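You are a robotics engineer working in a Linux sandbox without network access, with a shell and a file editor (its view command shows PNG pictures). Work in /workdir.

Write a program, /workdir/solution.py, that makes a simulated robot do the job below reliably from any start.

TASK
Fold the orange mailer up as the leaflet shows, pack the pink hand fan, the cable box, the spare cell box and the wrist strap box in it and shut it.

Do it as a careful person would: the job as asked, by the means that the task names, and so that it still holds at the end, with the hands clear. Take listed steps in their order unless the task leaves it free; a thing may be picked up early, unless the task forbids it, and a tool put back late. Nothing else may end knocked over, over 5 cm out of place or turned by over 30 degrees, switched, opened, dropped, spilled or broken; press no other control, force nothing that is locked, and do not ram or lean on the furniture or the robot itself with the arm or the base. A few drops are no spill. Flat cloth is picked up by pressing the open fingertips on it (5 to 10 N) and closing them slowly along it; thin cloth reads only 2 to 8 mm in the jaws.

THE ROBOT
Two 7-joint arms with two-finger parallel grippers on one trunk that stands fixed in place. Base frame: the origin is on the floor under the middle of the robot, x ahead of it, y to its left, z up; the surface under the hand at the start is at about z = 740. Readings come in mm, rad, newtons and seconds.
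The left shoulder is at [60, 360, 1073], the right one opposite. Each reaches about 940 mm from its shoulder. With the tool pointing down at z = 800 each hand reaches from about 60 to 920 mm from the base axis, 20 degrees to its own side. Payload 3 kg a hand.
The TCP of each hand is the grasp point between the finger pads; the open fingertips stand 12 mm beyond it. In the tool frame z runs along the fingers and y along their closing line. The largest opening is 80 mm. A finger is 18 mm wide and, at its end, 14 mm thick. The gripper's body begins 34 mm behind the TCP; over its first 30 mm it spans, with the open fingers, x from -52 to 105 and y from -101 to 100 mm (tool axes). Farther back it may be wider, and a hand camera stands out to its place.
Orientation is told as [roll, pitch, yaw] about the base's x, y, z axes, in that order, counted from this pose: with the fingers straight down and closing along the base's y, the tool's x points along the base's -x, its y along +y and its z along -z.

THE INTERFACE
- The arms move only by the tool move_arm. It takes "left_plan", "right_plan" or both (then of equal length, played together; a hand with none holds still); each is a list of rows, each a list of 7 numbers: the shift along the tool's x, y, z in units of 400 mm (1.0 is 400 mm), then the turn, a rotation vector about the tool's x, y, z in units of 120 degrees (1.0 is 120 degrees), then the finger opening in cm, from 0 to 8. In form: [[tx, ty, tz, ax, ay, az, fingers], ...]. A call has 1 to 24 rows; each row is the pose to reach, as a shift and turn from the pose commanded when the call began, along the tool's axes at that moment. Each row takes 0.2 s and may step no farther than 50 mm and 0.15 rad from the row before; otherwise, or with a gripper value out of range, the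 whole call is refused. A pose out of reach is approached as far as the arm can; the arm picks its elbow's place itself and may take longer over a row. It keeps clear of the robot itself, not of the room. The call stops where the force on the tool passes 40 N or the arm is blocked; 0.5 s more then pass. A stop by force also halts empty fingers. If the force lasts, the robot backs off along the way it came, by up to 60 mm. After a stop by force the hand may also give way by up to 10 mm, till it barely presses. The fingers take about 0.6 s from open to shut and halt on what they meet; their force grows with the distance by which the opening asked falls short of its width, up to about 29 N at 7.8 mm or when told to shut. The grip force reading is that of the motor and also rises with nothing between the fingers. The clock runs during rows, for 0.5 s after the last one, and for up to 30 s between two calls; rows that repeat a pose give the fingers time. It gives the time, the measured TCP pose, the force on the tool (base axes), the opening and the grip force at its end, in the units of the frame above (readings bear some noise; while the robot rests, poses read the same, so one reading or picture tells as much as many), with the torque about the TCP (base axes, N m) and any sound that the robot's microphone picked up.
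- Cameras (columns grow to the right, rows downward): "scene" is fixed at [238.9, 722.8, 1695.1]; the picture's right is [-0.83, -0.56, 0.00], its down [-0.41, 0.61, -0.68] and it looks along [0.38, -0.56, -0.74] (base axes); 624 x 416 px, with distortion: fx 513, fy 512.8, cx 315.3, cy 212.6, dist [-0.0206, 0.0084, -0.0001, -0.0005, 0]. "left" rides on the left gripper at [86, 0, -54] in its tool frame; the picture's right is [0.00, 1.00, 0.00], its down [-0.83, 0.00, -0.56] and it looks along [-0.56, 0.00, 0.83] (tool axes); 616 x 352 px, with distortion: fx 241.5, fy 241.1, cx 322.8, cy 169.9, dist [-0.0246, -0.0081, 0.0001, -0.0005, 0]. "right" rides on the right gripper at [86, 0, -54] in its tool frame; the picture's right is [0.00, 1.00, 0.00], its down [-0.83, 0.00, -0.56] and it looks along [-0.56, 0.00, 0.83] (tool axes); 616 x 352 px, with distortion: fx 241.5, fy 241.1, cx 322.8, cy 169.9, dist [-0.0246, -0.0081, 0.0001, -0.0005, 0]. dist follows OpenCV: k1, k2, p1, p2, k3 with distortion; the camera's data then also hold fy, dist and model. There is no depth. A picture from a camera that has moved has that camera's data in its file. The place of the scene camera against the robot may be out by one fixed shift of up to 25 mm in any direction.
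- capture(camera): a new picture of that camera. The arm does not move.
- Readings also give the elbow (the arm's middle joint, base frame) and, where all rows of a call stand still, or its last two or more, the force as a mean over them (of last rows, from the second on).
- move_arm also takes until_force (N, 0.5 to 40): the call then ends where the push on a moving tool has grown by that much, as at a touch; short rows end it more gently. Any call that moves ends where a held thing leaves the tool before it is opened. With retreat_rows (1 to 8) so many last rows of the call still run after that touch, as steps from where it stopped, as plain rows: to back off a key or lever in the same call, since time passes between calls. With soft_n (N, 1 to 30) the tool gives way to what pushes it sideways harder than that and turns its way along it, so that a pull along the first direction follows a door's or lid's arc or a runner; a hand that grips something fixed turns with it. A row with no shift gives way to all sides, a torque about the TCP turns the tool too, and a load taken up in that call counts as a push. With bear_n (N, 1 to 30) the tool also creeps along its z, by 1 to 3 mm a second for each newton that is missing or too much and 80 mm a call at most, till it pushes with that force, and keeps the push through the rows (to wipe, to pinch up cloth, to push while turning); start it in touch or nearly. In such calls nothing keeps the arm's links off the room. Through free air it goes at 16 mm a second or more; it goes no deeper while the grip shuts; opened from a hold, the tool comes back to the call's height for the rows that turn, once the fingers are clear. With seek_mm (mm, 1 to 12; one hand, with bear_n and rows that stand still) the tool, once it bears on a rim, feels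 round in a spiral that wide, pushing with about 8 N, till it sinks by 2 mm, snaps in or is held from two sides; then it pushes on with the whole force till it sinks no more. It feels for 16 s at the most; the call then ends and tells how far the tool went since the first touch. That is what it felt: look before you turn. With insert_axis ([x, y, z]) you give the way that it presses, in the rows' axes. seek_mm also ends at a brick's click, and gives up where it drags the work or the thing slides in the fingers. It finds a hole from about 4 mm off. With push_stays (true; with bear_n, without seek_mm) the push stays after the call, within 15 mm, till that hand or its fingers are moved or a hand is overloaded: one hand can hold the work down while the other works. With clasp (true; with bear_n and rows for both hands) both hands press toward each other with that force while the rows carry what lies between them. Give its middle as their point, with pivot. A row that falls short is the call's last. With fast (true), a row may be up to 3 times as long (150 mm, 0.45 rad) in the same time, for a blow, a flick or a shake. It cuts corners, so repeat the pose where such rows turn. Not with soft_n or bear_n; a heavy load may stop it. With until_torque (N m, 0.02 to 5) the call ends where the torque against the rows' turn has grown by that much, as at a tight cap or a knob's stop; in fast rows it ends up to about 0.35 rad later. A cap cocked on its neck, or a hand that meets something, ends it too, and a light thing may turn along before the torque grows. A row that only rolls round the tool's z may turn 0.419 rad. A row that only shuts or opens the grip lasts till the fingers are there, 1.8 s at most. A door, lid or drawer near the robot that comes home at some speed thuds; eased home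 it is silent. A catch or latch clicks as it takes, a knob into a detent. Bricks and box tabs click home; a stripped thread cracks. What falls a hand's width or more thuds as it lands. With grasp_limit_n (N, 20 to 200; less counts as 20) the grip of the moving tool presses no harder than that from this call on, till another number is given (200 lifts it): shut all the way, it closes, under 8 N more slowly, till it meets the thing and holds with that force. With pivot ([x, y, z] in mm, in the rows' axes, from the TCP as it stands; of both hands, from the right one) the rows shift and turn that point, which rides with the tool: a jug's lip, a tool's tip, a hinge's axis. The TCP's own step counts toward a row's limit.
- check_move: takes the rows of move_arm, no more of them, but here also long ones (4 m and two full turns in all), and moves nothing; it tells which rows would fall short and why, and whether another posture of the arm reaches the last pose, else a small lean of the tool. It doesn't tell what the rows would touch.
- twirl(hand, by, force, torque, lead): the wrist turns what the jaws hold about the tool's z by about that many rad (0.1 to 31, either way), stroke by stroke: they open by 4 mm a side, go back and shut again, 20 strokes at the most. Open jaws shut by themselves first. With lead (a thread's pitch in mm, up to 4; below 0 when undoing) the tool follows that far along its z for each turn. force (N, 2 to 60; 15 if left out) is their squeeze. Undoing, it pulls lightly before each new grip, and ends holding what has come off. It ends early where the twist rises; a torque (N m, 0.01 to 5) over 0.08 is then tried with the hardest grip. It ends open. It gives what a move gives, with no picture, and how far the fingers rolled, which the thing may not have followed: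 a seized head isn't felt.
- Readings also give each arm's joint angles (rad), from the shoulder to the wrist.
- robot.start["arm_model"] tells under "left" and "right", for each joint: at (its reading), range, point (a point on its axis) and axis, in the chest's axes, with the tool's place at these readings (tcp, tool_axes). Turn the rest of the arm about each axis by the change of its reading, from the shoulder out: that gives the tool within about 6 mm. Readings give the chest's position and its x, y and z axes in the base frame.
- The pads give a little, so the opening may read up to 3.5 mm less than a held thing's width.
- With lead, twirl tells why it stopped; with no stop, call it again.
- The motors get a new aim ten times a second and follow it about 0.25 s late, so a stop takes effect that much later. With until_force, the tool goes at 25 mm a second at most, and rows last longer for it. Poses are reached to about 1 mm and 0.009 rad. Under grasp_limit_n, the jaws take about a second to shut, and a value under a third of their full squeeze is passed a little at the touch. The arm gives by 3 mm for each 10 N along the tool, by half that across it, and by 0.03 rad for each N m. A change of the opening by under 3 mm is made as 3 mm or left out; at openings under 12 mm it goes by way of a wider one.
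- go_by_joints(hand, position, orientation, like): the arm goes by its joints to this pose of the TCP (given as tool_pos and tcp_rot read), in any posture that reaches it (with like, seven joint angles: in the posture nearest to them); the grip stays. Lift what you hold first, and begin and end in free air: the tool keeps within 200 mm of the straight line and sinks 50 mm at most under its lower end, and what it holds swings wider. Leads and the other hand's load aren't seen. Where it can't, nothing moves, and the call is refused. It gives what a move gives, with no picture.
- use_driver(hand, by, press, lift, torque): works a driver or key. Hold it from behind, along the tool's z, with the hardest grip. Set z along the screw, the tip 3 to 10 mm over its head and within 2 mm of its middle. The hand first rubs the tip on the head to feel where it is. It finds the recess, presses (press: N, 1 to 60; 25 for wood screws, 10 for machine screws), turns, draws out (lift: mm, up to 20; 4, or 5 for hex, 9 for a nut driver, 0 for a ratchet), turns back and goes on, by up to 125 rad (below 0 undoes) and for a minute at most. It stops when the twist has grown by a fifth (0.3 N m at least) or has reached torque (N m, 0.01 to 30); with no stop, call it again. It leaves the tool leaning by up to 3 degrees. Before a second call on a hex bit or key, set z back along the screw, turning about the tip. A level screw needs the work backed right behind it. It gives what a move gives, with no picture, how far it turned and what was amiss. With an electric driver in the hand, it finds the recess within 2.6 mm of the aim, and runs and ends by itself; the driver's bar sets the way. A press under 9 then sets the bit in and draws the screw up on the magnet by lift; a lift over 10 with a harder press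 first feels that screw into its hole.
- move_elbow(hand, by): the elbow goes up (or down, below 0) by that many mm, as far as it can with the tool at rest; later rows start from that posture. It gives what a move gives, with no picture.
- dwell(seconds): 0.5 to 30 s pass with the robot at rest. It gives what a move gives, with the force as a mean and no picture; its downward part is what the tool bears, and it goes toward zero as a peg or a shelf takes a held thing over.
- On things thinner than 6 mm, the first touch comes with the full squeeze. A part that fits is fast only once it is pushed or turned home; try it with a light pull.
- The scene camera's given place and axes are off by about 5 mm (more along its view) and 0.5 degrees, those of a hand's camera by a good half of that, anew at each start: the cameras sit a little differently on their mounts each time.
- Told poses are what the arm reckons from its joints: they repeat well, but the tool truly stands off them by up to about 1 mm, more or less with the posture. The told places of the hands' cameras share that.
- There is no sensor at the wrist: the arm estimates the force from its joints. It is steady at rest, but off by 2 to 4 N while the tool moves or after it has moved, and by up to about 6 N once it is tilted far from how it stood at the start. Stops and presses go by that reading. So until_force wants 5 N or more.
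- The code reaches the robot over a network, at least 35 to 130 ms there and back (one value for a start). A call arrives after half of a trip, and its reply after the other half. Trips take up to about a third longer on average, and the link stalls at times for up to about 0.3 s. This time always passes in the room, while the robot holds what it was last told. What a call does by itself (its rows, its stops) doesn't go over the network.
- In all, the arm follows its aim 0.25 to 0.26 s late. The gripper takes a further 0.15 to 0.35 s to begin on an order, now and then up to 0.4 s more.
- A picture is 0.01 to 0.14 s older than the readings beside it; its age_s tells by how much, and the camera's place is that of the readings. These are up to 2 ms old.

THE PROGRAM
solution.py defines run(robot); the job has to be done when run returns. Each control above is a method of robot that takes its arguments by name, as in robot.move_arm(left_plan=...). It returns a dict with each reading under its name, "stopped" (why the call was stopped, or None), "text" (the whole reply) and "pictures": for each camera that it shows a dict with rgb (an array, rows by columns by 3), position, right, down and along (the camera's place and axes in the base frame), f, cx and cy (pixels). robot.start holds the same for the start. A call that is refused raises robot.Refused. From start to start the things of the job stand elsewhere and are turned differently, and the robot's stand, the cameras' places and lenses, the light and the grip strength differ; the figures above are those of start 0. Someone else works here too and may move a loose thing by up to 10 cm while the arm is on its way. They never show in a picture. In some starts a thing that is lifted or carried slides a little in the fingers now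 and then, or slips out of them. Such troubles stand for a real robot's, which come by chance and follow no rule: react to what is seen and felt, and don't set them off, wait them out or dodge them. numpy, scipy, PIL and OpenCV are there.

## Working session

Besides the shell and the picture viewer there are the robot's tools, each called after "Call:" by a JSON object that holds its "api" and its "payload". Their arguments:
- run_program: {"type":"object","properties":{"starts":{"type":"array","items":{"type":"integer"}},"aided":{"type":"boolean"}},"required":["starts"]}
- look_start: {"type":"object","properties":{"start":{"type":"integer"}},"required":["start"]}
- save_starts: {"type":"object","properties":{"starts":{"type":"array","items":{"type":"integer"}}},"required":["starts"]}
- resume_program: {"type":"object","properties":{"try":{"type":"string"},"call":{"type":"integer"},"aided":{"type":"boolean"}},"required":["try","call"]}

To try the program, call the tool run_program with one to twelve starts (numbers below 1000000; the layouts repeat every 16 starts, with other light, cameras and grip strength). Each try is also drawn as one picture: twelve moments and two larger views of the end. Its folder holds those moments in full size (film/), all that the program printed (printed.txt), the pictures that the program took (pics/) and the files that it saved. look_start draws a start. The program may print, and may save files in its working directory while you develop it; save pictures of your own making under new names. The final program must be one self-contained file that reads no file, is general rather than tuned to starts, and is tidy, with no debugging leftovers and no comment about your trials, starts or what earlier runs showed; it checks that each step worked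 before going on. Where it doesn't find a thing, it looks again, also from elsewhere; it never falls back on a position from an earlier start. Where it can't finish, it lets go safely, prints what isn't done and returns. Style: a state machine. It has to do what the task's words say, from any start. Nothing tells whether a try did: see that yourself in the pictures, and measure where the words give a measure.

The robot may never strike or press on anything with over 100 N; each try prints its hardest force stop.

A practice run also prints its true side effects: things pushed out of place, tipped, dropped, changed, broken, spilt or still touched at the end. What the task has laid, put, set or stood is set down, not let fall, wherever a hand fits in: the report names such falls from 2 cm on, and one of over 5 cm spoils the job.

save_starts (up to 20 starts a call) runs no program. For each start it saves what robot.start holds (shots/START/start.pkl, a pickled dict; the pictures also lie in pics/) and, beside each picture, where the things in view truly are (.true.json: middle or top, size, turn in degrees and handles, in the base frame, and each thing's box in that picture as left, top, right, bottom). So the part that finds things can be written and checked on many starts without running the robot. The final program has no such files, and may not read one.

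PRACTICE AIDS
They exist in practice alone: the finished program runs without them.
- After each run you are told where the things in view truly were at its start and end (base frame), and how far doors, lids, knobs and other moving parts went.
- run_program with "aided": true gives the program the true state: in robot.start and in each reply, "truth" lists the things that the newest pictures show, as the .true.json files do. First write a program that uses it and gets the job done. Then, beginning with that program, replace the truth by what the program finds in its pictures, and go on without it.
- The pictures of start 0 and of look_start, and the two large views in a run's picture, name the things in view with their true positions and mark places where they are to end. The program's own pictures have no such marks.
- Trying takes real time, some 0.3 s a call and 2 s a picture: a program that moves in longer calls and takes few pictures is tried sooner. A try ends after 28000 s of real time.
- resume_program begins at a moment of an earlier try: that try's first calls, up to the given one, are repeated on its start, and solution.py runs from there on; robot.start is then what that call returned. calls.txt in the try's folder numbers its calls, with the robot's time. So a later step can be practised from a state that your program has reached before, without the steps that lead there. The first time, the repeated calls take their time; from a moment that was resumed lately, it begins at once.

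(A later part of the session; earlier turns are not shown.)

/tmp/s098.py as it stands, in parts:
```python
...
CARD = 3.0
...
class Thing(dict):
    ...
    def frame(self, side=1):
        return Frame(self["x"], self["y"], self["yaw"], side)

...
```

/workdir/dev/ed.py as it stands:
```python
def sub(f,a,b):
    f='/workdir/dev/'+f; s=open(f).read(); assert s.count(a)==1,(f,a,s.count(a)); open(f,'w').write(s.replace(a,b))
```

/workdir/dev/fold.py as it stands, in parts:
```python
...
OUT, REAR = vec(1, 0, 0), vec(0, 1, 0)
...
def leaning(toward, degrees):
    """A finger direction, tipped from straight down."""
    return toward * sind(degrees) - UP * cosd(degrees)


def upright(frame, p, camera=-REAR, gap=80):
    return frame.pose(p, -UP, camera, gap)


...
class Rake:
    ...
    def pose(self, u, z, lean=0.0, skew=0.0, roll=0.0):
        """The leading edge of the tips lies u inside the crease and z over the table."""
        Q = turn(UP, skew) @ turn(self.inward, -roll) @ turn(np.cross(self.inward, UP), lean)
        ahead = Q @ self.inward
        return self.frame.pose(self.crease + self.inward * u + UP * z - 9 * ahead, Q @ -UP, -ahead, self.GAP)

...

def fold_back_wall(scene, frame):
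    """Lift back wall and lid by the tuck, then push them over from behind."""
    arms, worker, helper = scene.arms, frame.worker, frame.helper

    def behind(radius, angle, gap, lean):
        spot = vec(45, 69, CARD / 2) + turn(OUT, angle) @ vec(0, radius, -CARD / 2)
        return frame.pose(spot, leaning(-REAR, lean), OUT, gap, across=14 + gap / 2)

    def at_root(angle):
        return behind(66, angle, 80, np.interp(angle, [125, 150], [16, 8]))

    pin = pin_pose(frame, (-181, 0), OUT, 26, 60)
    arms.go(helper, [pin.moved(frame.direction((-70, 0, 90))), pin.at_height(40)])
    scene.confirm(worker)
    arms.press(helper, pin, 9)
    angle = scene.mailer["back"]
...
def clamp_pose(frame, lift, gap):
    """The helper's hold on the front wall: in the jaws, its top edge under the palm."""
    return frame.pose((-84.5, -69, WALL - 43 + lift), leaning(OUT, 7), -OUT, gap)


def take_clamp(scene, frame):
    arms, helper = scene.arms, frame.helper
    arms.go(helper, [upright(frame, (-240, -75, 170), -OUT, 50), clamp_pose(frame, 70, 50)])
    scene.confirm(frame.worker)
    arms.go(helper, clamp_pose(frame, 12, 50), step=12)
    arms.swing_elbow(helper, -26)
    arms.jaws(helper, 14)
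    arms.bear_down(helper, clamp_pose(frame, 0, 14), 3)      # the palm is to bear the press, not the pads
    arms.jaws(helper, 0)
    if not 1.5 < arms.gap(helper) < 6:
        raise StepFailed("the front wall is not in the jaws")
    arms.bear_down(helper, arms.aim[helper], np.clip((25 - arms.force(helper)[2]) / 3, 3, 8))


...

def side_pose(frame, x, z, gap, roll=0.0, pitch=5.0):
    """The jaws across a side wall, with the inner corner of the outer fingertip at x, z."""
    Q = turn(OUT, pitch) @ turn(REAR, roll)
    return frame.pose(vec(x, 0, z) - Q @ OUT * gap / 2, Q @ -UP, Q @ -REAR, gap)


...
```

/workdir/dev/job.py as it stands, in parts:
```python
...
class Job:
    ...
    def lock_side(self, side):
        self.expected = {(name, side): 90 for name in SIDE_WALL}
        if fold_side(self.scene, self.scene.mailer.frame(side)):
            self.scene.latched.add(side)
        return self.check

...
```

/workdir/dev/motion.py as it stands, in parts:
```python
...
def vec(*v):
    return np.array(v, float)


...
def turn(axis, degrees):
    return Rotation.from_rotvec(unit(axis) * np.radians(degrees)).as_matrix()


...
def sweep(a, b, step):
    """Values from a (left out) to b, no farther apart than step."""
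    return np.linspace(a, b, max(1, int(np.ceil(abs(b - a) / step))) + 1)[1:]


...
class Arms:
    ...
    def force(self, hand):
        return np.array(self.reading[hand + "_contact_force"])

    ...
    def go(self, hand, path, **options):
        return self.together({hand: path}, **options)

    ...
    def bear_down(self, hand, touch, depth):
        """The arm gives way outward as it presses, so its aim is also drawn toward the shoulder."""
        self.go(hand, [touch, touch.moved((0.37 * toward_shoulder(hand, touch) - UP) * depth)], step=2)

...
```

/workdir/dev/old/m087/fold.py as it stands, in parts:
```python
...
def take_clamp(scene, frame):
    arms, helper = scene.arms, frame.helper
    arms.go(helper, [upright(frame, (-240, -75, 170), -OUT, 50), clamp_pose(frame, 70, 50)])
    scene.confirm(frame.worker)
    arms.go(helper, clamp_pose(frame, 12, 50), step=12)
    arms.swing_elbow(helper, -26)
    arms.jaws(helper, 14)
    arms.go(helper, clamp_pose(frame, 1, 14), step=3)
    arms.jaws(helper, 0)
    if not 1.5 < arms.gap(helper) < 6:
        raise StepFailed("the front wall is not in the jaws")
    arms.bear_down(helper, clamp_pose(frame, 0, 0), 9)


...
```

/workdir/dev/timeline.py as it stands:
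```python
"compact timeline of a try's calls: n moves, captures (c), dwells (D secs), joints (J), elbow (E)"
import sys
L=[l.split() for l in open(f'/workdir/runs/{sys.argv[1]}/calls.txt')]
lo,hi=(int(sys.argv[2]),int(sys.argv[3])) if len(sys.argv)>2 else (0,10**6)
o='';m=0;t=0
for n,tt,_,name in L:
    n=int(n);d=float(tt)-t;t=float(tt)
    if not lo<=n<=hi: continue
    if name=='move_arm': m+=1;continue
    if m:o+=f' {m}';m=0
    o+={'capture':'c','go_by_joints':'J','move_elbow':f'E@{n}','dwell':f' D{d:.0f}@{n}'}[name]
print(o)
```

```bash
cd /workdir; cp dev/old/solution_087.py solution.py; cut -c1-170 runs/103*/log.txt
```

```text
0  l[-240.1,-60.9,141.6]F[3,2,-3]g30 r[239.7,-73.7,182.0]F[0,0,1]g30 M[449,-60,741]-91t0 Lbe=79 Lfe=87 Rfe=86 rJ4=2.93 rsw-25
194  l[-301.3,-74.5,271.8]F[2,1,-4]g80 r[304.2,-63.6,272.3]F[-1,0,1]g80 Rbe=80 lsw49 rsw-19
197  l[-304.0,35.7,272.2]F[2,0,-1]g80 r[302.3,46.6,272.7]F[-1,-1,2]g80  lsw43
198  l[-303.9,35.6,390.5]F[3,-1,-3]g80 B=74 tuck=3 lsw47
199  l[-303.7,35.4,390.1]F[1,1,-1]g80 
200  l[-303.5,35.9,272.2]F[1,-1,-2]g80 
201  l[-303.6,35.8,271.3]F[1,-1,-2]g80 r[302.3,46.7,271.9]F[-1,0,2]g80 
  seen 449,-61,-91 agree 0.96 err -0.2,-0.6,-0.2 Rbe=0/80
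## 203 turn_ears(1) t=408
204  l[-84.9,-70.2,115.7]F[1,0,-1]g50 F=85
206  l[-85.7,-70.0,57.4]F[1,2,-3]g50 
207  l[-85.4,-68.7,57.4]F[1,2,-2]g50  lsw19
208  l[-85.2,-69.1,57.5]F[1,2,-1]g14  lsw19
209  l[-86.1,-69.1,44.2]F[1,1,6]g14  lsw18
210  l[-86.1,-70.1,44.2]F[2,2,4]g3 M[451,-60,741]-91t0 F=89 lsw18
211  l[-86.2,-70.4,44.2]F[3,3,22]g3  lsw18
212  r[176.9,65.2,46.2]F[-1,1,0]g80  rsw16
213  r[67.7,23.4,53.9]F[0,0,2]g18 M[450,-60,741]-91t0 B=72 Rbe=129
214  r[63.1,28.1,54.3]F[0,-1,2]g18 B=70 Rbe=135
215  l[-86.4,-69.9,44.1]F[3,3,22]g3 r[63.1,28.0,54.4]F[-1,-2,2]g18  lsw18
216  r[114.9,9.7,101.5]F[0,0,0]g41 Rbe=80
217  r[159.2,-74.7,53.2]F[-1,1,1]g48 
218  r[61.0,-27.6,54.1]F[0,1,0]g18 M[447,-62,741]-92t0 Rfe=141 HH9:block/body
219  l[-86.3,-70.1,43.7]F[3,2,22]g3 r[62.1,-28.3,54.1]F[0,1,0]g18 M[448,-61,741]-92t0  lsw18
220  r[117.7,-13.4,98.0]F[0,1,-1]g25 M[449,-61,741]-92t0 Rfe=86
221  r[240.0,-60.3,141.8]F[-1,0,-1]g30 M[449,-61,741]-91t0  rJ4=2.94
222  l[-86.8,-69.3,43.7]F[2,1,-3]g30 M[449,-60,741]-91t0 F=85 lsw18
223  l[-86.0,-69.0,51.6]F[2,1,-1]g30  lsw19
224  l[-85.4,-69.5,51.3]F[1,1,1]g30  lsw19
225  l[-85.5,-69.2,51.4]F[0,0,-1]g30  lsw19
226  l[-85.3,-69.5,51.3]F[2,1,-3]g30  !left hand out of reach,approached as far as the arm can: row 1
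227  l[-239.1,-74.7,181.2]F[2,-1,-2]g30  lsw-15
228  l[-301.0,-74.9,271.4]F[1,0,-1]g80 r[305.3,-63.6,272.2]F[-1,0,0]g80  lsw-15 rsw28
231  l[-304.0,35.7,271.6]F[3,0,0]g80 r[303.4,46.9,272.7]F[-1,-1,1]g80  rsw16
232  r[301.9,45.9,391.3]F[-1,1,0]g80  rsw23
233  r[302.3,46.3,390.0]F[-1,1,1]g80 
234  r[302.7,46.3,271.4]F[-1,0,1]g80 
235  r[302.7,46.3,271.1]F[-1,0,0]g80 
236  l[-303.8,35.6,271.5]F[1,0,-3]g80 r[302.7,46.3,271.2]F[-1,0,0]g80 
  seen 448,-61,-91 agree 0.98 err -0.8,-0.5,-0.3 Rfe=89/86 Rbe=81/80
## 238 lock_side(1) t=480
239  l[-84.9,-70.3,115.5]F[1,2,-2]g50 
241  l[-85.6,-69.4,57.1]F[2,1,-2]g50 
242  l[-85.6,-69.7,57.2]F[2,1,-2]g50  lsw23
243  l[-85.6,-69.6,57.2]F[2,1,-2]g14  lsw23
244  l[-85.9,-70.7,43.8]F[3,1,4]g14 F=84 lsw23
245  l[-85.1,-71.9,44.0]F[2,4,5]g3 M[452,-59,741]-91t0 F=87 lsw22
246  l[-86.2,-71.1,44.0]F[3,6,21]g3 M[451,-60,741]-91t0  lsw22
247  r[287.7,-4.4,51.3]F[0,0,0]g50 
248  r[287.4,-2.5,18.0]F[-2,0,0]g50 M[450,-60,741]-91t0 
249  r[287.5,-1.8,12.5]F[-2,-1,7]g50 
250  r[280.2,-1.6,12.6]F[5,1,0]g50 
251  r[278.7,-2.7,19.5]F[6,0,1]g50 M[450,-59,741]-91t0 Rin=6 Rtop=6
252  r[195.9,-2.6,116.0]F[2,0,1]g50 Rin=10 Rout=46 Rtop=20 rsw34
253  l[-86.1,-70.6,43.8]F[0,5,21]g3 r[195.8,-2.6,115.9]F[2,0,1]g50 Rtop=19 lsw22 rsw34
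254  r[298.5,-2.3,111.3]F[0,0,1]g50 M[449,-59,741]-91t0 Rin=3 Rout=21 Rtop=9
256  r[250.8,-1.8,55.6]F[0,0,0]g80 
257  r[78.8,-2.0,145.4]F[1,0,1]g45 F=88 Rbe=88 Rfe=89 Rin=8 Rout=87
258  r[52.5,-2.3,100.3]F[3,-1,6]g35 Rbe=94 Rin=57 Rout=90 HH7:wrist/body
259  r[68.3,-1.9,97.4]F[1,0,4]g0 Rin=59
260  r[98.8,-2.8,105.2]F[-2,0,1]g78 Rbe=87 Rin=50 Rout=84
261  r[83.4,-2.5,79.7]F[-4,-8,31]g65 B=72 Rbe=98 Rfe=118 Rin=91 Rout=91
262  r[83.6,-1.3,80.2]F[0,3,8]g63 M[450,-58,741]-91t0 Rfe=110 Rin=87 !stopped in row 4 (right hand): the force on the tool passed its limit at 49 N (the readings are from
## FAIL lock_side(1): stopped in row 4 (right hand): the force on the tool passed its limit at 49 N (the readings are from after the stop); the commanded pose is now the 
## 262 recover t=528
263  l[-84.2,-70.2,43.8]F[2,1,0]g19 Rbe=97 Rfe=97 lsw22
264  l[-89.5,-71.3,98.3]F[1,1,-2]g19 B=73 Rfe=92 lsw21
265  r[84.5,-1.7,79.9]F[-1,1,6]g62 Rin=86
266  r[93.6,-6.4,132.2]F[-1,0,0]g60 M[449,-54,741]-91t0 F=85 Rbe=80 Rfe=86 Rin=52 Rout=58
267  l[-86.0,-68.5,299.5]F[2,0,-2]g19 r[91.7,-6.2,298.2]F[0,1,1]g60 Rin=49 Rout=50 lJ3=2.07 lsw31
268  l[-296.9,37.5,269.3]F[2,0,-3]g80 r[307.3,44.3,272.4]F[0,-1,1]g80  lJ3=1.85 lsw52
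269  r[308.9,46.8,270.6]F[-1,1,0]g80 
270  l[-297.3,39.0,388.1]F[3,1,-1]g80  lJ3=2.09 lsw55
271  l[-297.0,35.7,390.4]F[0,1,-3]g80 
272  l[-297.0,35.3,271.9]F[3,2,-1]g80 
273  l[-295.1,-75.1,270.9]F[3,1,-2]g80 r[310.3,-63.5,271.0]F[-1,1,0]g80 
274  cap Rtop=18
276  l[-297.0,34.7,272.2]F[3,0,0]g80 r[309.0,45.3,272.1]F[0,-1,2]g80 
277  r[308.6,46.1,271.9]F[0,-2,2]g80 
278  l[-297.6,35.5,272.1]F[3,1,0]g80 r[308.7,46.1,271.9]F[0,-2,2]g80 
  seen 448,-55,-92 agree 0.98 err -0.7,-1.2,-0.6 Rfe=73/86 Rbe=78/80 Rout=50/50 Rtop=8/18 Rin=61/49
## 280 lock_side(1) t=554
281  l[-85.4,-69.2,114.8]F[1,1,-3]g50 
283  l[-85.8,-68.9,56.8]F[3,0,-2]g50 
284  l[-85.7,-68.6,57.0]F[0,-1,0]g50  lsw20
285  l[-85.8,-68.6,56.9]F[1,0,0]g14  lsw20
286  l[-86.2,-69.0,44.0]F[-1,1,6]g14  lsw19
287  l[-86.2,-70.2,44.3]F[0,2,4]g3 M[451,-54,741]-91t0 F=89 lsw19
288  l[-86.3,-69.6,44.2]F[3,4,22]g3 M[450,-54,741]-91t0  lsw19
289  r[177.9,-6.5,83.1]F[-2,0,1]g80 Rin=70 Rout=38 Rtop=25
290  r[92.8,-5.2,98.8]F[1,0,0]g80 M[449,-54,741]-91t0 Rbe=89 Rfe=90 Rin=49 Rout=89 Rtop=18
291  r[85.6,-1.8,68.2]F[-1,1,4]g67 M[450,-55,741]-91t0 B=74 Rin=99 Rtop=17 !stopped in row 18 (right hand): the force on the tool passed its limit at 40 N (the readings a
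## FAIL lock_side(1): stopped in row 18 (right hand): the force on the tool passed its limit at 40 N (the readings are from after the stop); the commanded pose is now the
## 291 recover t=578
292  l[-87.6,-69.8,44.2]F[3,1,-2]g19 M[450,-56,741]-91t0 F=86 Rin=100 Rtop=18 lsw19
293  l[-93.2,-69.4,98.8]F[2,0,-2]g19 Rbe=90 lsw18
294  r[84.9,-1.9,66.5]F[1,0,4]g58 Rtop=19
295  r[93.9,-3.8,119.9]F[-1,2,0]g60 M[449,-49,741]-92t0 F=85 Rbe=80 Rfe=86 Rin=60 Rout=56
296  l[-85.7,-70.5,300.0]F[2,-1,-1]g19 r[91.7,-3.8,297.3]F[0,0,0]g60 Rin=57 Rout=50 lJ3=2.11 lsw30
297  l[-293.4,32.8,270.3]F[2,1,-2]g80 r[310.3,52.0,270.8]F[-2,0,1]g80  lJ3=1.86 lsw50 rsw44
298  r[310.0,52.2,389.3]F[-1,1,0]g80  rsw48
299  r[312.5,51.8,390.1]F[-1,1,0]g80 
300  r[312.9,52.3,272.0]F[0,0,1]g80 
301  r[312.5,52.0,271.6]F[0,0,1]g80 
302  l[-293.7,32.6,389.9]F[1,1,-2]g80  lJ3=2.10 lsw53
303  l[-292.3,30.6,390.4]F[0,2,-2]g80 
304  l[-292.2,30.5,272.2]F[1,-1,0]g80 
305  l[-294.3,-79.1,271.6]F[0,1,-1]g80 r[311.4,-58.5,271.8]F[-1,0,0]g80 
308  l[-298.6,30.6,272.2]F[1,0,0]g80 r[307.0,51.6,271.7]F[-2,1,1]g80 
309  l[-298.9,30.9,271.1]F[3,2,0]g80 r[308.0,52.1,271.1]F[-1,0,1]g80 
  seen 448,-50,-92 agree 0.98 err -1.0,-0.9,0.2 Rfe=73/86 Rbe=83/80 Rout=49/50 Rtop=-1/18 Rin=77/57
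## 311 lock_side(1) t=607
312  l[-83.9,-71.0,115.0]F[2,0,-2]g50 B=75
314  l[-84.9,-70.4,57.4]F[3,1,-1]g50 
315  l[-85.4,-70.1,57.5]F[2,4,-3]g50  lsw20
316  l[-85.4,-70.1,57.4]F[2,3,-3]g14  lsw20
317  l[-85.3,-71.6,43.9]F[2,0,4]g14  lsw19
318  l[-85.9,-68.8,44.1]F[3,3,2]g3 M[450,-48,741]-91t0 F=89 lsw19
319  l[-86.0,-69.3,44.1]F[4,4,24]g3  lsw18
320  r[177.6,-7.2,82.6]F[0,-2,3]g80 M[450,-49,741]-91t0 Rin=63 Rout=49
321  r[92.7,-3.7,98.8]F[0,2,0]g80 M[449,-49,741]-92t0 Rbe=89 Rfe=90 Rin=57 Rout=88
322  r[90.1,-1.2,58.3]F[-27,-3,16]g49 B=76 Rin=109 Rout=90 Rtop=21
323  r[91.0,-1.5,58.4]F[-1,1,1]g48 Rtop=23 !stopped in row 2 (left hand): the force on the tool passed its limit at 40 N (the readings are from after the stop); the comma
## FAIL lock_side(1): stopped in row 2 (left hand): the force on the tool passed its limit at 40 N (the readings are from after the stop); the commanded pose is now the m
```

```bash
cd /workdir; cat > dev/backstat.py <<'EOF'
"true back wall angle at the start of each state, and the outcome of the first side"
import glob,re,sys
for f in sorted(sum([glob.glob(f'/workdir/runs/{a}*/log.txt') for a in sys.argv[1:]],[])):
    A={};o='';mx=0
    for l in open(f):
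        if l.startswith('## FAIL lock'): o+=' X'
        m=re.match(r'## \d+ (raise_back|turn_ears|lock_side|move_mailer)\((.*)\)',l)
        if m and A.get('B',0)>30: o+=f" {m[1][:4]}:{A.get('B')}"
        if l.startswith('  seen'):
            s=re.search(r' B=(\d+)/',l)
            if s: o+=f' (seen {s[1]})'
            continue
        A.update({k:int(v) for k,v in re.findall(r' (\w+)=(-?\d+)(?= |$)',l)}); mx=max(mx,A.get('B',0))
    if 'lock' in o: print(f.split('/')[-2],'max',mx,o,'| Rtop',A.get('Rtop'),'Ltop',A.get('Ltop'))
EOF
python dev/backstat.py 076 077 078 079 089 100; grep -n -A22 "raise_back" runs/100_start94/log.txt | cut -c1-150 | head -40
```

```text
076_start80 max 146  (seen 85) turn:146 turn:80 lock:80 lock:88 | Rtop 82 Ltop 90
076_start81 max 146  (seen 84) turn:146 turn:79 lock:79 lock:88 | Rtop 83 Ltop 91
076_start83 max 145  (seen 85) turn:145 turn:80 lock:79 lock:88 | Rtop 80 Ltop 94
076_start85 max 146  (seen 85) turn:146 turn:82 lock:81 lock:88 | Rtop 88 Ltop 90
076_start86 max 146  (seen 83) turn:85 turn:79 lock:80 lock:88 | Rtop 81 Ltop 91
076_start87 max 146  (seen 85) turn:146 turn:81 lock:82 lock:88 | Rtop 90 Ltop 91
076_start91 max 145  (seen 84) turn:85 turn:81 lock:80 lock:88 | Rtop 90 Ltop 94
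076_start92 max 145  (seen 84) turn:145 turn:80 lock:80 lock:88 | Rtop 80 Ltop 90
076_start93 max 146  (seen 84) turn:146 turn:81 lock:81 lock:88 | Rtop 82 Ltop 90
077_start100 max 146  (seen 84) turn:85 turn:79 lock:79 lock:88 | Rtop 90 Ltop 90
077_start104 max 145  (seen 84) turn:145 turn:81 lock:81 lock:88 | Rtop 89 Ltop 92
077_start105 max 146  (seen 85) turn:146 turn:81 lock:80 lock:88 | Rtop 91 Ltop 91
077_start106 max 146  (seen 85) turn:146 turn:81 lock:80 lock:88 | Rtop 84 Ltop 90
077_start107 max 146  (seen 84) turn:85 turn:79 lock:80 lock:88 | Rtop 90 Ltop 94
077_start108 max 146  (seen 86) turn:146 turn:80 lock:82 lock:88 | Rtop 92 Ltop 90
077_start109 max 145  (seen 85) turn:145 turn:80 lock:82 lock:88 | Rtop 90 Ltop 90
077_start94 max 146  (seen 86) turn:146 turn:80 lock:80 lock:88 | Rtop 93 Ltop 93
077_start95 max 146  (seen 85) turn:146 turn:80 lock:80 lock:88 | Rtop 90 Ltop 91
077_start98 max 146  (seen 85) turn:146 turn:80 lock:81 lock:88 | Rtop 94 Ltop 90
079_start110 max 146  (seen 85) turn:86 turn:80 lock:80 lock:88 | Rtop 90 Ltop 92
079_start111 max 146  (seen 85) turn:146 turn:81 lock:80 lock:88 | Rtop 89 Ltop 93
079_start112 max 145  (seen 85) turn:145 turn:81 lock:80 X lock:83 X lock:82 lock:88 | Rtop 81 Ltop 91
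079_start113 max 146  (seen 84) turn:85 turn:80 lock:78 X lock:83 lock:88 | Rtop 84 Ltop 90
079_start114 max 145  (seen 84) turn:145 turn:80 lock:78 X lock:83 X lock:83 lock:88 | Rtop 82 Ltop 90
079_start115 max 146  (seen 85) turn:146 turn:81 lock:80 lock:88 | Rtop 85 Ltop 90
079_start116 max 145  (seen 84) turn:145 turn:78 lock:79 X lock:83 lock:88 | Rtop 88 Ltop 92
079_start117 max 145  (seen 84) turn:145 turn:80 lock:80 lock:88 | Rtop 89 Ltop 90
079_start118 max 146  (seen 85) turn:146 turn:80 lock:80 lock:88 | Rtop 87 Ltop 93
079_start119 max 145  (seen 84) turn:145 turn:80 lock:78 lock:88 | Rtop 89 Ltop 94
089_start16012 max 146  (seen 84) turn:146 turn:79 lock:80 lock:88 | Rtop 86 Ltop 90
089_start201 max 145  (seen 84) turn:85 turn:81 lock:81 lock:88 | Rtop 90 Ltop 94
089_start8008 max 146  (seen 85) turn:146 turn:80 lock:80 lock:88 | Rtop 90 Ltop 90
100_start111 max 146  (seen 85) turn:146 turn:80 lock:81 lock:88 | Rtop 92 Ltop 90
100_start201 max 145  (seen 83) turn:145 turn:75 lock:80 lock:88 | Rtop 86 Ltop 94
100_start8008 max 145  (seen 84) turn:145 turn:73 lock:81 lock:88 | Rtop 80 Ltop 91
100_start94 max 146  (seen 85) turn:146 turn:76 lock:80 lock:88 X lock:88 | Rtop 87 Ltop 90
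125:## 136 raise_back(1) t=218
126-137  l[-188.8,-0.3,40.3]F[1,-1,-1]g60 
127-139  l[-187.3,-0.1,23.8]F[-1,1,-1]g60 
128-140  l[-187.5,-0.4,17.5]F[4,4,26]g60  LOW5:cam
129-141  r[-14.4,272.3,115.2]F[1,0,-1]g80  rsw18
130-142  r[-15.3,272.7,40.4]F[1,-1,0]g80  rsw18
131-143  r[-14.7,273.1,41.2]F[1,2,0]g3 tuck=98 rsw18
132-144  r[-15.6,-3.2,239.4]F[4,1,3]g3 B=104 lid=8 tuck=-15
133-145  r[-16.0,-59.2,205.9]F[2,1,1]g3 lid=6 tuck=-44
134-146  l[-187.6,-0.5,17.5]F[3,3,26]g60 r[-15.8,-58.8,206.1]F[2,1,1]g3 
135-147  r[-14.8,160.3,234.2]F[2,0,3]g3 lid=2 tuck=1 rsw15
136-148  r[-14.8,160.1,234.1]F[1,0,-1]g50  rsw14
137-149  r[-15.7,158.9,232.2]F[0,-1,0]g50  rsw14
138-150  r[-0.3,201.8,275.5]F[1,0,-1]g50 B=62
139-151  r[44.8,237.5,234.2]F[0,-1,0]g0 
140-152  r[43.8,-19.3,203.8]F[1,2,1]g79 lid=5 tuck=4
141-153  r[44.7,71.7,47.0]F[4,11,10]g78 B=141 Lbe=-8 Rbe=-8 lid=1
142-154  l[-187.6,-0.6,17.5]F[3,3,27]g60 r[44.5,69.0,43.1]F[4,5,5]g78 B=146 Lbe=-24 Rbe=-24
143-155  r[44.2,174.6,258.0]F[1,0,-1]g79 Lbe=-11
144-156  l[-276.4,1.0,128.1]F[1,1,-1]g60 r[250.5,58.7,312.0]F[1,0,-1]g79 M[469,-41,741]-90t0 Rbe=-11
145-157  l[-303.6,-89.2,271.7]F[0,-1,0]g80 r[302.9,-89.0,271.2]F[-1,-1,0]g79 
146-160  l[-302.7,20.6,272.4]F[-1,0,0]g80 r[302.3,20.7,272.0]F[1,1,-2]g79 
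147-161  l[-303.3,21.5,271.2]F[-1,1,0]g80 r[303.1,21.5,272.0]F[1,0,-2]g79 
```

```bash
cd /workdir; for r in 089_start8008 100_start8008; do echo == $r; awk '/^## .*turn_ears/{p=1} /^## .*lock_side/{if(p)exit} p' runs/$r/log.txt | grep -E "^##| B=| M\[|be=| F=" | sed -E 's/ [lr]sw-?[0-9]+//g' | cut -c1-130; done
```

```text
== 089_start8008
## 125 turn_ears(1) t=235
126  l[-87.1,-68.6,116.0]F[-1,0,1]g50 B=85
132  l[-87.2,-69.3,46.3]F[0,-1,3]g3 M[480,-9,741]-90t0 B=84 F=90
135  r[64.2,23.2,55.7]F[-1,-3,2]g18 Rbe=137
136  r[60.0,29.0,56.0]F[0,-2,1]g18 B=81 Rbe=143
138  r[111.7,10.7,103.0]F[-1,-2,1]g40 Rbe=84
140  r[59.1,-30.8,55.6]F[0,1,1]g18 B=80 Rfe=147 HH8:block/body
144  l[-88.0,-69.9,45.9]F[0,-1,1]g30 F=86
  seen 480,-7,-90 agree 0.96 err 0.1,1.7,-0.1 Rfe=88/87 Rbe=88/84
## 157 turn_ears(-1) t=306
164  r[84.1,-68.6,46.3]F[-2,-1,2]g3 F=90
167  l[-67.1,23.6,55.5]F[-2,-1,1]g18 B=84 Lbe=135
168  l[-62.8,29.9,56.0]F[-2,-1,2]g18 B=81 Lbe=141
169  l[-62.8,28.8,55.8]F[-1,-1,2]g18 r[84.4,-69.3,45.8]F[-1,0,28]g3 Lbe=140
170  l[-114.7,10.8,103.0]F[0,-1,-1]g40 Lbe=82
176  r[84.3,-69.3,45.3]F[-2,-2,1]g30 B=80 F=86
  seen 481,-8,-90 agree 0.98 err 0.7,1.3,-0.1 Lfe=88/86 Lbe=87/82
== 100_start8008
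## 135 turn_ears(1) t=244
136  l[-87.3,-69.0,115.0]F[-1,0,0]g50 B=85
142  l[-88.2,-69.2,43.7]F[-1,0,5]g3 B=83 F=90
145  r[64.2,23.8,55.9]F[-1,-2,2]g18 Rbe=137
146  r[59.4,29.5,55.5]F[0,-4,2]g18 B=81 Rbe=142
147  l[-88.4,-69.3,43.4]F[1,0,23]g3 r[59.3,29.3,55.3]F[0,-4,2]g18 B=73 Rbe=139
148  r[112.1,10.5,102.2]F[-1,-2,1]g41 Rbe=81
151  l[-88.6,-68.5,43.4]F[1,0,23]g3 r[58.9,-30.0,55.7]F[0,0,1]g18 M[488,-40,741]-90t0 
154  l[-88.1,-68.3,43.5]F[0,-1,0]g30 M[488,-39,741]-90t0 F=86
  seen 489,-38,-90 agree 0.97 err 1.2,0.9,-0.2 Rfe=85/87 Rbe=85/81
## 170 turn_ears(-1) t=317
177  r[84.5,-70.4,44.1]F[0,0,6]g3 M[491,-40,741]-90t0 F=88
178  r[85.5,-70.7,44.1]F[1,2,24]g3 M[491,-39,741]-90t0 
179  l[-175.0,66.3,46.4]F[-1,-1,1]g80 M[490,-39,741]-90t0 
180  l[-66.1,23.2,56.2]F[0,-2,2]g18 B=85 Lbe=136
181  l[-62.1,28.4,55.3]F[-1,-3,1]g18 B=83 Lbe=142
183  l[-114.4,10.7,103.0]F[1,0,0]g40 Lbe=83
185  l[-60.9,-30.6,55.4]F[-1,0,2]g18 B=81 Lfe=146 HH8:body/block
186  l[-61.0,-29.6,55.3]F[-1,0,3]g18 r[86.1,-69.1,43.9]F[-1,-1,24]g3 M[489,-39,741]-90t0 
189  r[85.3,-69.2,43.8]F[0,-1,2]g30 M[489,-40,741]-90t0 F=87
  seen 490,-38,-90 agree 0.98 err 0.9,2.0,-0.0 Lfe=91/86 Lbe=89/83
```

```bash
cd /workdir; cat > dev/earstat.py <<'EOF'
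"true back wall angle through the ear folds"
import glob,re,sys
for f in sorted(sum([glob.glob(f'/workdir/runs/{a}*/log.txt') for a in sys.argv[1:]],[])):
    o='';on=False
    for l in open(f):
        if l.startswith('## '):
            on='turn_ears' in l or ('lock_side(1)' in l and 'FAIL' not in l); k=0
            if on: o+=' |'+l.split()[2][:1]
            lock='lock' in l
            continue
        if on and not l.startswith('  seen'):
            k+=1
            if lock and k>9: continue
            b=re.search(r' B=(\d+)',l); e=re.search(r' [LR]be=(\d+)',l)
            if b: o+=' '+b[1]
            if e: o+=f'(e{e[1]})'
    print(f.split('/')[-2][:3],f.split('/')[-2][9:],o)
EOF
python dev/earstat.py 079 089 100; ls -ld --time-style=full-iso runs/089_start8008 runs/100_start8008 runs/088_start8008 | cut -c24-100
```

```text
079 110  |t 84 85(e137) 82(e142)(e84) 80 |t 83(e136) 81(e141) 80(e84) |l 79
079 111  |t 85 84 85(e136) 81(e141)(e83) |t 80 84(e136) 81(e143)(e142)(e84) 80 |l
079 112  |t 85 84 85(e136) 83(e142)(e83) 81 |t 84(e136) 81(e142)(e83) 80 |l |l 81(e90) |l 77(e91)
079 113  |t 84(e137) 81(e143)(e84) 80 |t 83(e135) 80(e141)(e83) 78 |l |l 82(e91)
079 114  |t 85 83(e135) 80(e140)(e83) |t 83(e136) 79(e140)(e83) 78 |l |l 82(e90) |l 82(e90)
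079 115  |t 85 84 86(e139) 84(e144) 82(e85) 81 |t 83(e134) 81(e140)(e83) 80 |l
079 116  |t 84 83(e136) 80(e142) 78(e83) |t 84(e135) 80(e141)(e83) 79 |l |l(e91)
079 117  |t 84 83 85(e137) 80(e142)(e84) |t 86(e137) 82(e143)(e84) 80 |l
079 118  |t 85 82(e135) 80(e142)(e84) |t 84(e134) 80(e140)(e82) |l
079 119  |t 84 83(e135) 80(e141)(e83) |t 79 82(e134) 79(e140)(e83) 78 |l
089 16012  |t 85 84(e137) 81(e142) 79(e84) |t 84(e135) 81(e141)(e83) 80 |l
089 201  |t 84(e137) 81(e142)(e84) |t 80 84(e136) 81(e141)(e83) |l 80
089 8008  |t 85 84(e137) 81(e143)(e84) 80 |t 84(e135) 81(e141)(e140)(e82) 80 |l
100 111  |t 85 83 84(e136) 81(e143) 80(e84) |t 79 85(e136) 82(e142)(e83) 81 |l 80
100 201  |t 85 83(e136) 81(e142) 75(e139)(e81) |t 86(e135) 82(e140) 81(e83) 80 |l
100 8008  |t 85 83(e137) 81(e142) 73(e139)(e81) |t 85(e136) 83(e142)(e83) 81 |l 80
100 94  |t 86 84(e137) 81(e142) 76(e139)(e82) |t 85(e137) 81(e143)(e84) 80 |l
t  4096 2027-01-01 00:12:10.321863762 +0000 runs/088_start8008
t 12288 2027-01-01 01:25:42.218025013 +0000 runs/089_start8008
t  4096 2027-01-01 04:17:13.160005659 +0000 runs/100_start8008
```

```bash
cd /workdir; for s in 301 304 306 307 308 309 311; do echo -n "$s: "; python dev/timeline.py 102_start$s | sed -E 's/( [0-9]+(cc|J))+/ ~&~/g; s/~ ([0-9]+)(cc|J)[^~]*~/\1 |/g; s/@[0-9]+//g; s/  / /g'; done
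```

```text
301:  1 | 1c 10 D4 4 | 1c 8 | 1c 18 | 1c 16 | 1c 11 D13 4 | 3c 1c 10 | 1c 8 | 1c 7 D4 7 D13 3 | 1c 1E 7 D9 3 D9 6E 2 | 1c 1E 7 D9 3 D9 6E 2 | 1c 1E 10 D3 1c 14 | 1c 1E 43E 2 | 1c 1E 12 D3 1c 41E 2 |J 1 | 3c 1c 8 D1 4c 2 | 6c 2 | 3c 1c 13c 2 | 3c 1c 12c 2 | 3c 2c 1c 12c 2 | 1c 5 D11 3 | 1c 5 D11 3 | 2c 8 D9 12 D13 4 |J 1 |
304:  1 |J 1 | 1c 10 D13 3 | 1c 8 | 1c 11 D4 4 | 3c 1c 10 | 1c 7 | 1c 7 D4 7 D13 3 | 1c 1E 7 D9 3 D9 6E 2 | 1c 1E 7 D9 3 D9 6E 2 | 1c 1E 10 D2 1c 13 | 1c 1E 41E 2 | 1c 1E 10 D3 1c 30E 2 | 3c 1c 8 D1 4c 2 | 6c 2 | 3c 1c 12c 2 | 3c 1c 12c 2 | 3c 1c 12c 2 | 1c 5 D11 3 | 1c 5 D10 3 | 2c 8 D8 12 D13 4 |J 1 |
306:  1 |J 1 | 1c 10 D13 3 | 1c 8 | 1c 9 D4 4 | 3c 1c 10 | 1c 8 | 1c 7 D4 7 D13 3 |J 1 | 1c 1E 7 D9 3 D9 6E 2 | 1c 1E 7 D9 3 D9 6E 2 | 1c 1E 10 D3 1c 33E 2 | 1c 1E 10 D3 1c 17 | 1c 1E 31E 2 | 3c 1c 8 D1 4c 2 | 6c 2 | 3c 1c 12c 2 | 3c 1c 12c 2 | 3c 1c 12c 2 | 1c 6 D11 3 | 1c 5 D11 3 | 2c 8 D9 12 D13 4 |J 1 |
307:  1 |J 1 | 1c 10 D13 4 | 1c 7 |J 1 | 1c 11 D4 4 | 3c 1c 10 | 1c 8 | 3c 1c 10 | 1c 7 D4 7 D13 3 |J 1 | 1c 1E 7 D9 3 D9 6E 2 | 1c 1E 7 D9 3 D9 6E 2 | 1c 1E 10 D3 1c 13 | 1c 1E 35E 2 | 1c 1E 10 D3 1c 10 |J 1 | 1c 1E 40E 2 | 3c 1c 8 D1 4c 2 | 6c 2 | 3c 1c 12c 2 | 3c 1c 2c 2c 1c 12c 2 | 3c 1c 12c 2 | 1c 5 D11 3 | 1c 5 D11 3 | 2c 8 D9 12 D13 4 |J 1 |
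308:  1 | 3c 1c 10 | 1c 13 D12 4 | 3c 1c 9 | 1c 8 D4 4 | 1c 9 | 1c 7 | 1c 7 D4 7 D13 3 | 1c 1E 7 D8 3 D9 6E 2 |J 1 | 1c 1E 10 | 1c 1E 10 | 1c 1E 7 D9 10 | 1c 1E 7 D9 3 D8 6E 2 | 1c 1E 10 D3 1c 36E 2 |J 1 | 1c 1E 17 | 1c 1E 10 D2 8 | 1c 1E 50E 2 | 3c 1c 8 D1 4c 2 | 6c 2 | 3c 1c 12c 2 | 3c 1c 12c 2 | 3c 1c 12c 2 | 1c 5 D11 3 | 1c 6 D11 3 | 2c 8 D9 11 | 2c 13 D13 4 |
309:  1 | 1c 9 D4 4 | 3c 1c 10 | 1c 8 | 1c 14 | 1c 10 D12 3 | 3c 1c 9 |J 1 | 1c 7 | 1c 7 D4 7 D13 3 | 1c 1E 7 D9 3 D8 6E 2 | 1c 1E 7 D8 3 D8 6E 2 | 1c 1E 10 D2 1c 13 | 1c 1E 43E 2 | 1c 1E 11 D2 1c 31E 2 | 3c 1c 8 D1 4c 2 | 6c 2 | 3c 1c 12c 2 | 3c 1c 12c 2 | 3c 1c 12c 2 | 1c 5 D11 3 | 1c 5 D11 3 | 2c 8 D9 12 D12 4 |J 1 |
311:  1 |J 1 | 1c 15 | 1c 14 | 1c 10 D12 3 | 1c 10 D4 4 | 1c 7 | 3c 1c 10 | 1c 8 D4 7 D13 3 | 1c 1E 7 D9 3 D9 6E 2 | 1c 1E 7 D9 3 D9 6E 2 | 1c 1E 10 D2 1c 9 | 1c 1E 16 | 1c 1E 39E 2 | 1c 1E 10 D2 1c 28E 2 | 3c 1c 8 D1 4c 2 | 6c 2 | 3c 1c 12c 2 | 3c 1c 12c 2 | 3c 1c 12c 2 | 1c 5 D11 3 | 1c 5 D11 3 | 2c 8 D9 12 D12 4 |
```

```bash
cd /workdir; cmp solution.py dev/old/solution_087.py; cat > dev/clampstat.py <<'EOF'
"the clamped steps of unaided tries: e=ears done, S<n>=side done in n calls, X=broken off"
import sys,glob,re,subprocess
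for d in sorted(sum((glob.glob(f'/workdir/runs/{p}_*') for p in sys.argv[1:]),[])):
    t=re.sub(r'@\d+','',subprocess.check_output([sys.executable,'/workdir/dev/timeline.py',d.split('/')[-1]],text=True)); o=''
    for m in re.finditer(r'1c \d+E((?: D\d+| 1c(?= )| \d+(?= ))*) (\d+)(E|J|cc)',t):
        ears=len(re.findall(r'D[89]',m[1]))
        o+=(' e' if ears==2 else f' S{m[2]}') if m[3]=='E' else f' X({m[1].strip()} {m[2]})'
    print(d.split('/')[-1],o)
EOF
python dev/clampstat.py 087 088 102
```

```text
087_start201  e e S26 X( 10) X( 10) S48
087_start202  e e S41 S46
087_start203  e e S48 S46
087_start204  e e S30 S40
087_start205  e e S26 S30
087_start206  e e S33 S36
087_start207  e e S37 S41
087_start208  e e S38 S28
087_start212  e e S36 S35
087_start213  e e S22 S36
088_start16004  e e S31 S41
088_start16005  e e S38 S25
088_start16009  e e S28 S36
088_start16012  e X( 10) e S26 X( 10) S46
088_start16013  e e S28 S38
088_start16015  e e S30 S36
088_start8001  e e S26 S32
088_start8002  e e S33 S36
088_start8003  e e S26 S38
088_start8006  e e S36 S53
088_start8007  e e S31 S36
088_start8008  e e S28 S31
102_start300  e e S28 S46
102_start301  e e X(10 D3 1c 14) S43 S41
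102_start302  e e S26 S36
102_start303  e e X(11 D3 1c 13) X( 15) X( 14) X( 15) X( 15) X( 14) X( 15) X( 14) X( 101) e e e e e X( 14) e S58 e X( 14) e e X( 10)
102_start304  e e X(10 D2 1c 13) S41 S30
102_start305  e e S30 S41
102_start306  e e S33 X(10 D3 1c 17) S31
102_start307  e e X(10 D3 1c 13) S35 X(10 D3 1c 10) S40
102_start308  e X( 10) X( 10) X(7 D9 10) e S36 X( 17) X(10 D2 8) S50
102_start309  e e X(10 D2 1c 13) S43 S31
102_start310  e e S33 S43
102_start311  e e X(10 D2 1c 9) X( 16) S39 S28
```

```bash
cd /workdir/dev; cat > /tmp/e3.py <<'EOF'
import sys; sys.path.insert(0,'/workdir/dev')
from ed import sub
sub('fold.py','''    arms.bear_down(helper, clamp_pose(frame, 0, 14), 3)      # the palm is to bear the press, not the pads
''','''    arms.go(helper, clamp_pose(frame, 1, 14), step=3)
''')
sub('fold.py','''    arms.bear_down(helper, arms.aim[helper], np.clip((25 - arms.force(helper)[2]) / 3, 3, 8))
''','''    arms.bear_down(helper, clamp_pose(frame, 0, 0), 9)
''')
sub('fold.py','''def fold_back_wall(scene, frame):
    """Lift back wall and lid by the tuck, then push them over from behind."""
    arms, worker, helper = scene.arms, frame.worker, frame.helper

    def behind(radius, angle, gap, lean):
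        spot = vec(45, 69, CARD / 2) + turn(OUT, angle) @ vec(0, radius, -CARD / 2)
        return frame.pose(spot, leaning(-REAR, lean), OUT, gap, across=14 + gap / 2)
''','''def behind_pose(frame, radius, angle, gap, lean):
    """The back of a finger behind back wall and lid, this far up from the wall's crease."""
    spot = vec(45, 69, CARD / 2) + turn(OUT, angle) @ vec(0, radius, -CARD / 2)
    return frame.pose(spot, leaning(-REAR, lean), OUT, gap, across=14 + gap / 2)


def fold_back_wall(scene, frame):
    """Lift back wall and lid by the tuck, then push them over from behind."""
    arms, worker, helper, behind = scene.arms, frame.worker, frame.helper, partial(behind_pose, frame)
''')
sub('fold.py','''def side_pose(frame,''','''def right_back_wall(arms, frame):
    """A back wall that leans holds its ears up in the way of the side walls, so it is nudged upright."""
    aside, over = upright(frame, (250, 60, 320), OUT, 0), behind_pose(frame, 330, 72, 0, 0)
    arms.go(frame.worker, [aside, over, behind_pose(frame, 258, 65, 0, 0)])
    arms.go(frame.worker, [behind_pose(frame, 258, a, 0, 0) for a in (*sweep(65, 97, 4), 97, 97, *sweep(97, 78, 3))])
    arms.go(frame.worker, [over, aside, upright(frame, (300, -20, 220), OUT, 50)])


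def side_pose(frame,''')
sub('fold.py','''    take_clamp(scene, frame)
    creases =''','''    take_clamp(scene, frame)
    if not scene.latched:
        right_back_wall(arms, frame)
    creases =''')
EOF
python /tmp/e3.py; cd ..; head -3 runs/103_start303/calls.txt; grep -n "" runs/103_start303/calls.txt | sed -n '193,197p;236,240p'; for r in runs/09[4-7]*; do echo $r $(tail -1 $r/calls.txt) $(cat $r/printed.txt | grep -E "^[ABC] "); done; dev/use "resume=('103_start303',238),maxrec=2,stop='pack'"
```

```text
1 2.5 s move_arm
2 2.6 s capture
3 2.7 s capture
193:193 396.7 s move_arm
194:194 396.9 s capture
195:195 397.0 s capture
196:196 397.1 s capture
197:197 400.3 s move_arm
236:236 477.5 s go_by_joints
237:237 478.7 s move_arm
238:238 479.5 s go_by_joints
239:239 480.5 s move_arm
240:240 480.6 s capture
runs/094_start16012 333 546.7 s move_arm A STOP6/51 22@-2.2 22@-2.2 22@-2.2 23@-1.2 23@-1.2 21@-1.6 23@-1.3 B 19@-2.7 17@-2.9 18@-2.8 20@-2.7 22@-2.7 18@-2.8 20@-2.8 22@-2.6 C 18@-2.9 19@-3.2 20@-3.2 21@-3.1 24@-3.1 22@-3.2 22@-3.0 20@-2.9
runs/095_start16012 191 353.6 s capture B 18@-2.8
runs/096_start16012 299 549.2 s capture B 18@-2.9
runs/097_start201 316 592.1 s capture B 22@-2.6
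```

Call:
{"api": "resume_program", "payload": {"try": "103_start303", "call": 238, "aided": true}}

```text
start 303: the program ran to its end; ended at 772 s after 174 calls; force stops 0; side effects: none; picture: runs/104_start303/film.png
truly, at the start (base frame, mm): orange mailer middle [503.0, -149.0, 741.0], turned -70.0 degrees; pink hand fan middle [370.0, 306.0, 765.0], turned 25.0 degrees; orange mailer inside top [507.0, -148.0, 743.0], turned -70.0 degrees; cable box middle [517.0, -534.0, 750.0], turned 19.0 degrees; spare cell box middle [410.0, -437.0, 752.0], turned -143.0 degrees; wrist strap box middle [590.0, -476.0, 749.0], turned -78.0 degrees; orange mailer left outer wall middle [451.0, -8.0, 741.0], turned to 0.0 degrees (shut 90.0, open 0.0); orange mailer left wall top middle [436.0, 30.0, 741.0], turned to 0.0 degrees (shut 90.0, open 0.0); orange mailer left back ear middle [553.0, 20.0, 741.0], turned to 0.0 degrees (shut 90.0, open 0.0); orange mailer right front ear middle [454.0, -319.0, 741.0], turned to -0.0 degrees (shut 90.0, open 0.0); orange mailer left front ear middle [355.0, -54.0, 741.0], turned to -0.0 degrees (shut 90.0, open 0.0); orange mailer left inner wall middle [422.0, 68.0, 741.0], turned to 0.0 degrees (shut 90.0, open 0.0); orange mailer back wall middle [603.0, -112.0, 741.0], turned to -0.0 degrees (shut 90.0, open 0.0); orange mailer right inner wall middle [585.0, -367.0, 741.0], turned to 0.0 degrees (shut 90.0, open 0.0); orange mailer right wall top middle [571.0, -329.0, 741.0], turned to 0.0 degrees (shut 90.0, open 0.0); orange mailer front wall middle [404.0, -187.0, 741.0], turned to 0.0 degrees (shut 90.0, open 0.0)
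truly, at the end (base frame, mm): orange mailer middle [449.0, -65.0, 741.0], turned -91.0 degrees; pink hand fan middle [403.0, 386.0, 765.0], turned 50.0 degrees; orange mailer inside top [453.0, -65.0, 743.0], turned -91.0 degrees; cable box middle [517.0, -534.0, 750.0], turned 19.0 degrees; spare cell box middle [410.0, -437.0, 752.0], turned -143.0 degrees; wrist strap box middle [590.0, -476.0, 749.0], turned -78.0 degrees; orange mailer right lid wing middle [516.0, -197.0, 885.0], turned to 0.2 degrees (shut 90.0, open 0.0); orange mailer left lid wing middle [523.0, 64.0, 885.0], turned to 0.0 degrees (shut 90.0, open 0.0); orange mailer left wall top middle [452.0, 45.0, 816.0], turned to 91.5 degrees (shut 90.0, open 0.0); orange mailer right wall top middle [446.0, -175.0, 816.0], turned to 92.4 degrees (shut 90.0, open 0.0); orange mailer left outer wall middle [452.0, 49.0, 779.0], turned to 89.6 degrees (shut 90.0, open 0.0); orange mailer right outer wall middle [446.0, -178.0, 779.0], turned to 89.6 degrees (shut 90.0, open 0.0); orange mailer tuck flap middle [518.0, -67.0, 985.0], turned to 4.8 degrees (shut 90.0, open 0.0); orange mailer left inner wall middle [452.0, 41.0, 779.0], turned to 88.0 degrees (shut 90.0, open 0.0); orange mailer right inner wall middle [447.0, -171.0, 779.0], turned to 87.1 degrees (shut 90.0, open 0.0); orange mailer lid middle [520.0, -67.0, 884.0], turned to 0.2 degrees (shut 90.0, open 0.0)
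truly, parts that move: orange mailer left outer wall turns from 90 (shut) to 0 (open) degrees: 0 at the start, -0.1 to 90.3 on the way, 89.6 at the end; orange mailer left wall top turns from 90 (shut) to 0 (open) degrees: 0 at the start, 0 to 99.5 on the way, 91.5 at the end; orange mailer left back ear turns from 90 (shut) to 0 (open) degrees: 0 at the start, 0 to 90 on the way, 89.6 at the end; orange mailer right front ear turns from 90 (shut) to 0 (open) degrees: -0 at the start, -0 to 141.5 on the way, 89.6 at the end; orange mailer left front ear turns from 90 (shut) to 0 (open) degrees: -0 at the start, -0 to 90 on the way, 89.6 at the end; orange mailer left inner wall turns from 90 (shut) to 0 (open) degrees: 0 at the start, 0 to 104 on the way, 88 at the end; orange mailer back wall turns from 90 (shut) to 0 (open) degrees: -0 at the start, -0 to 89.2 on the way, 89.2 at the end; orange mailer right inner wall turns from 90 (shut) to 0 (open) degrees: 0 at the start, 0 to 110.3 on the way, 87.1 at the end
FAIL clear_away(hand fan) the hand fan is no longer there
```

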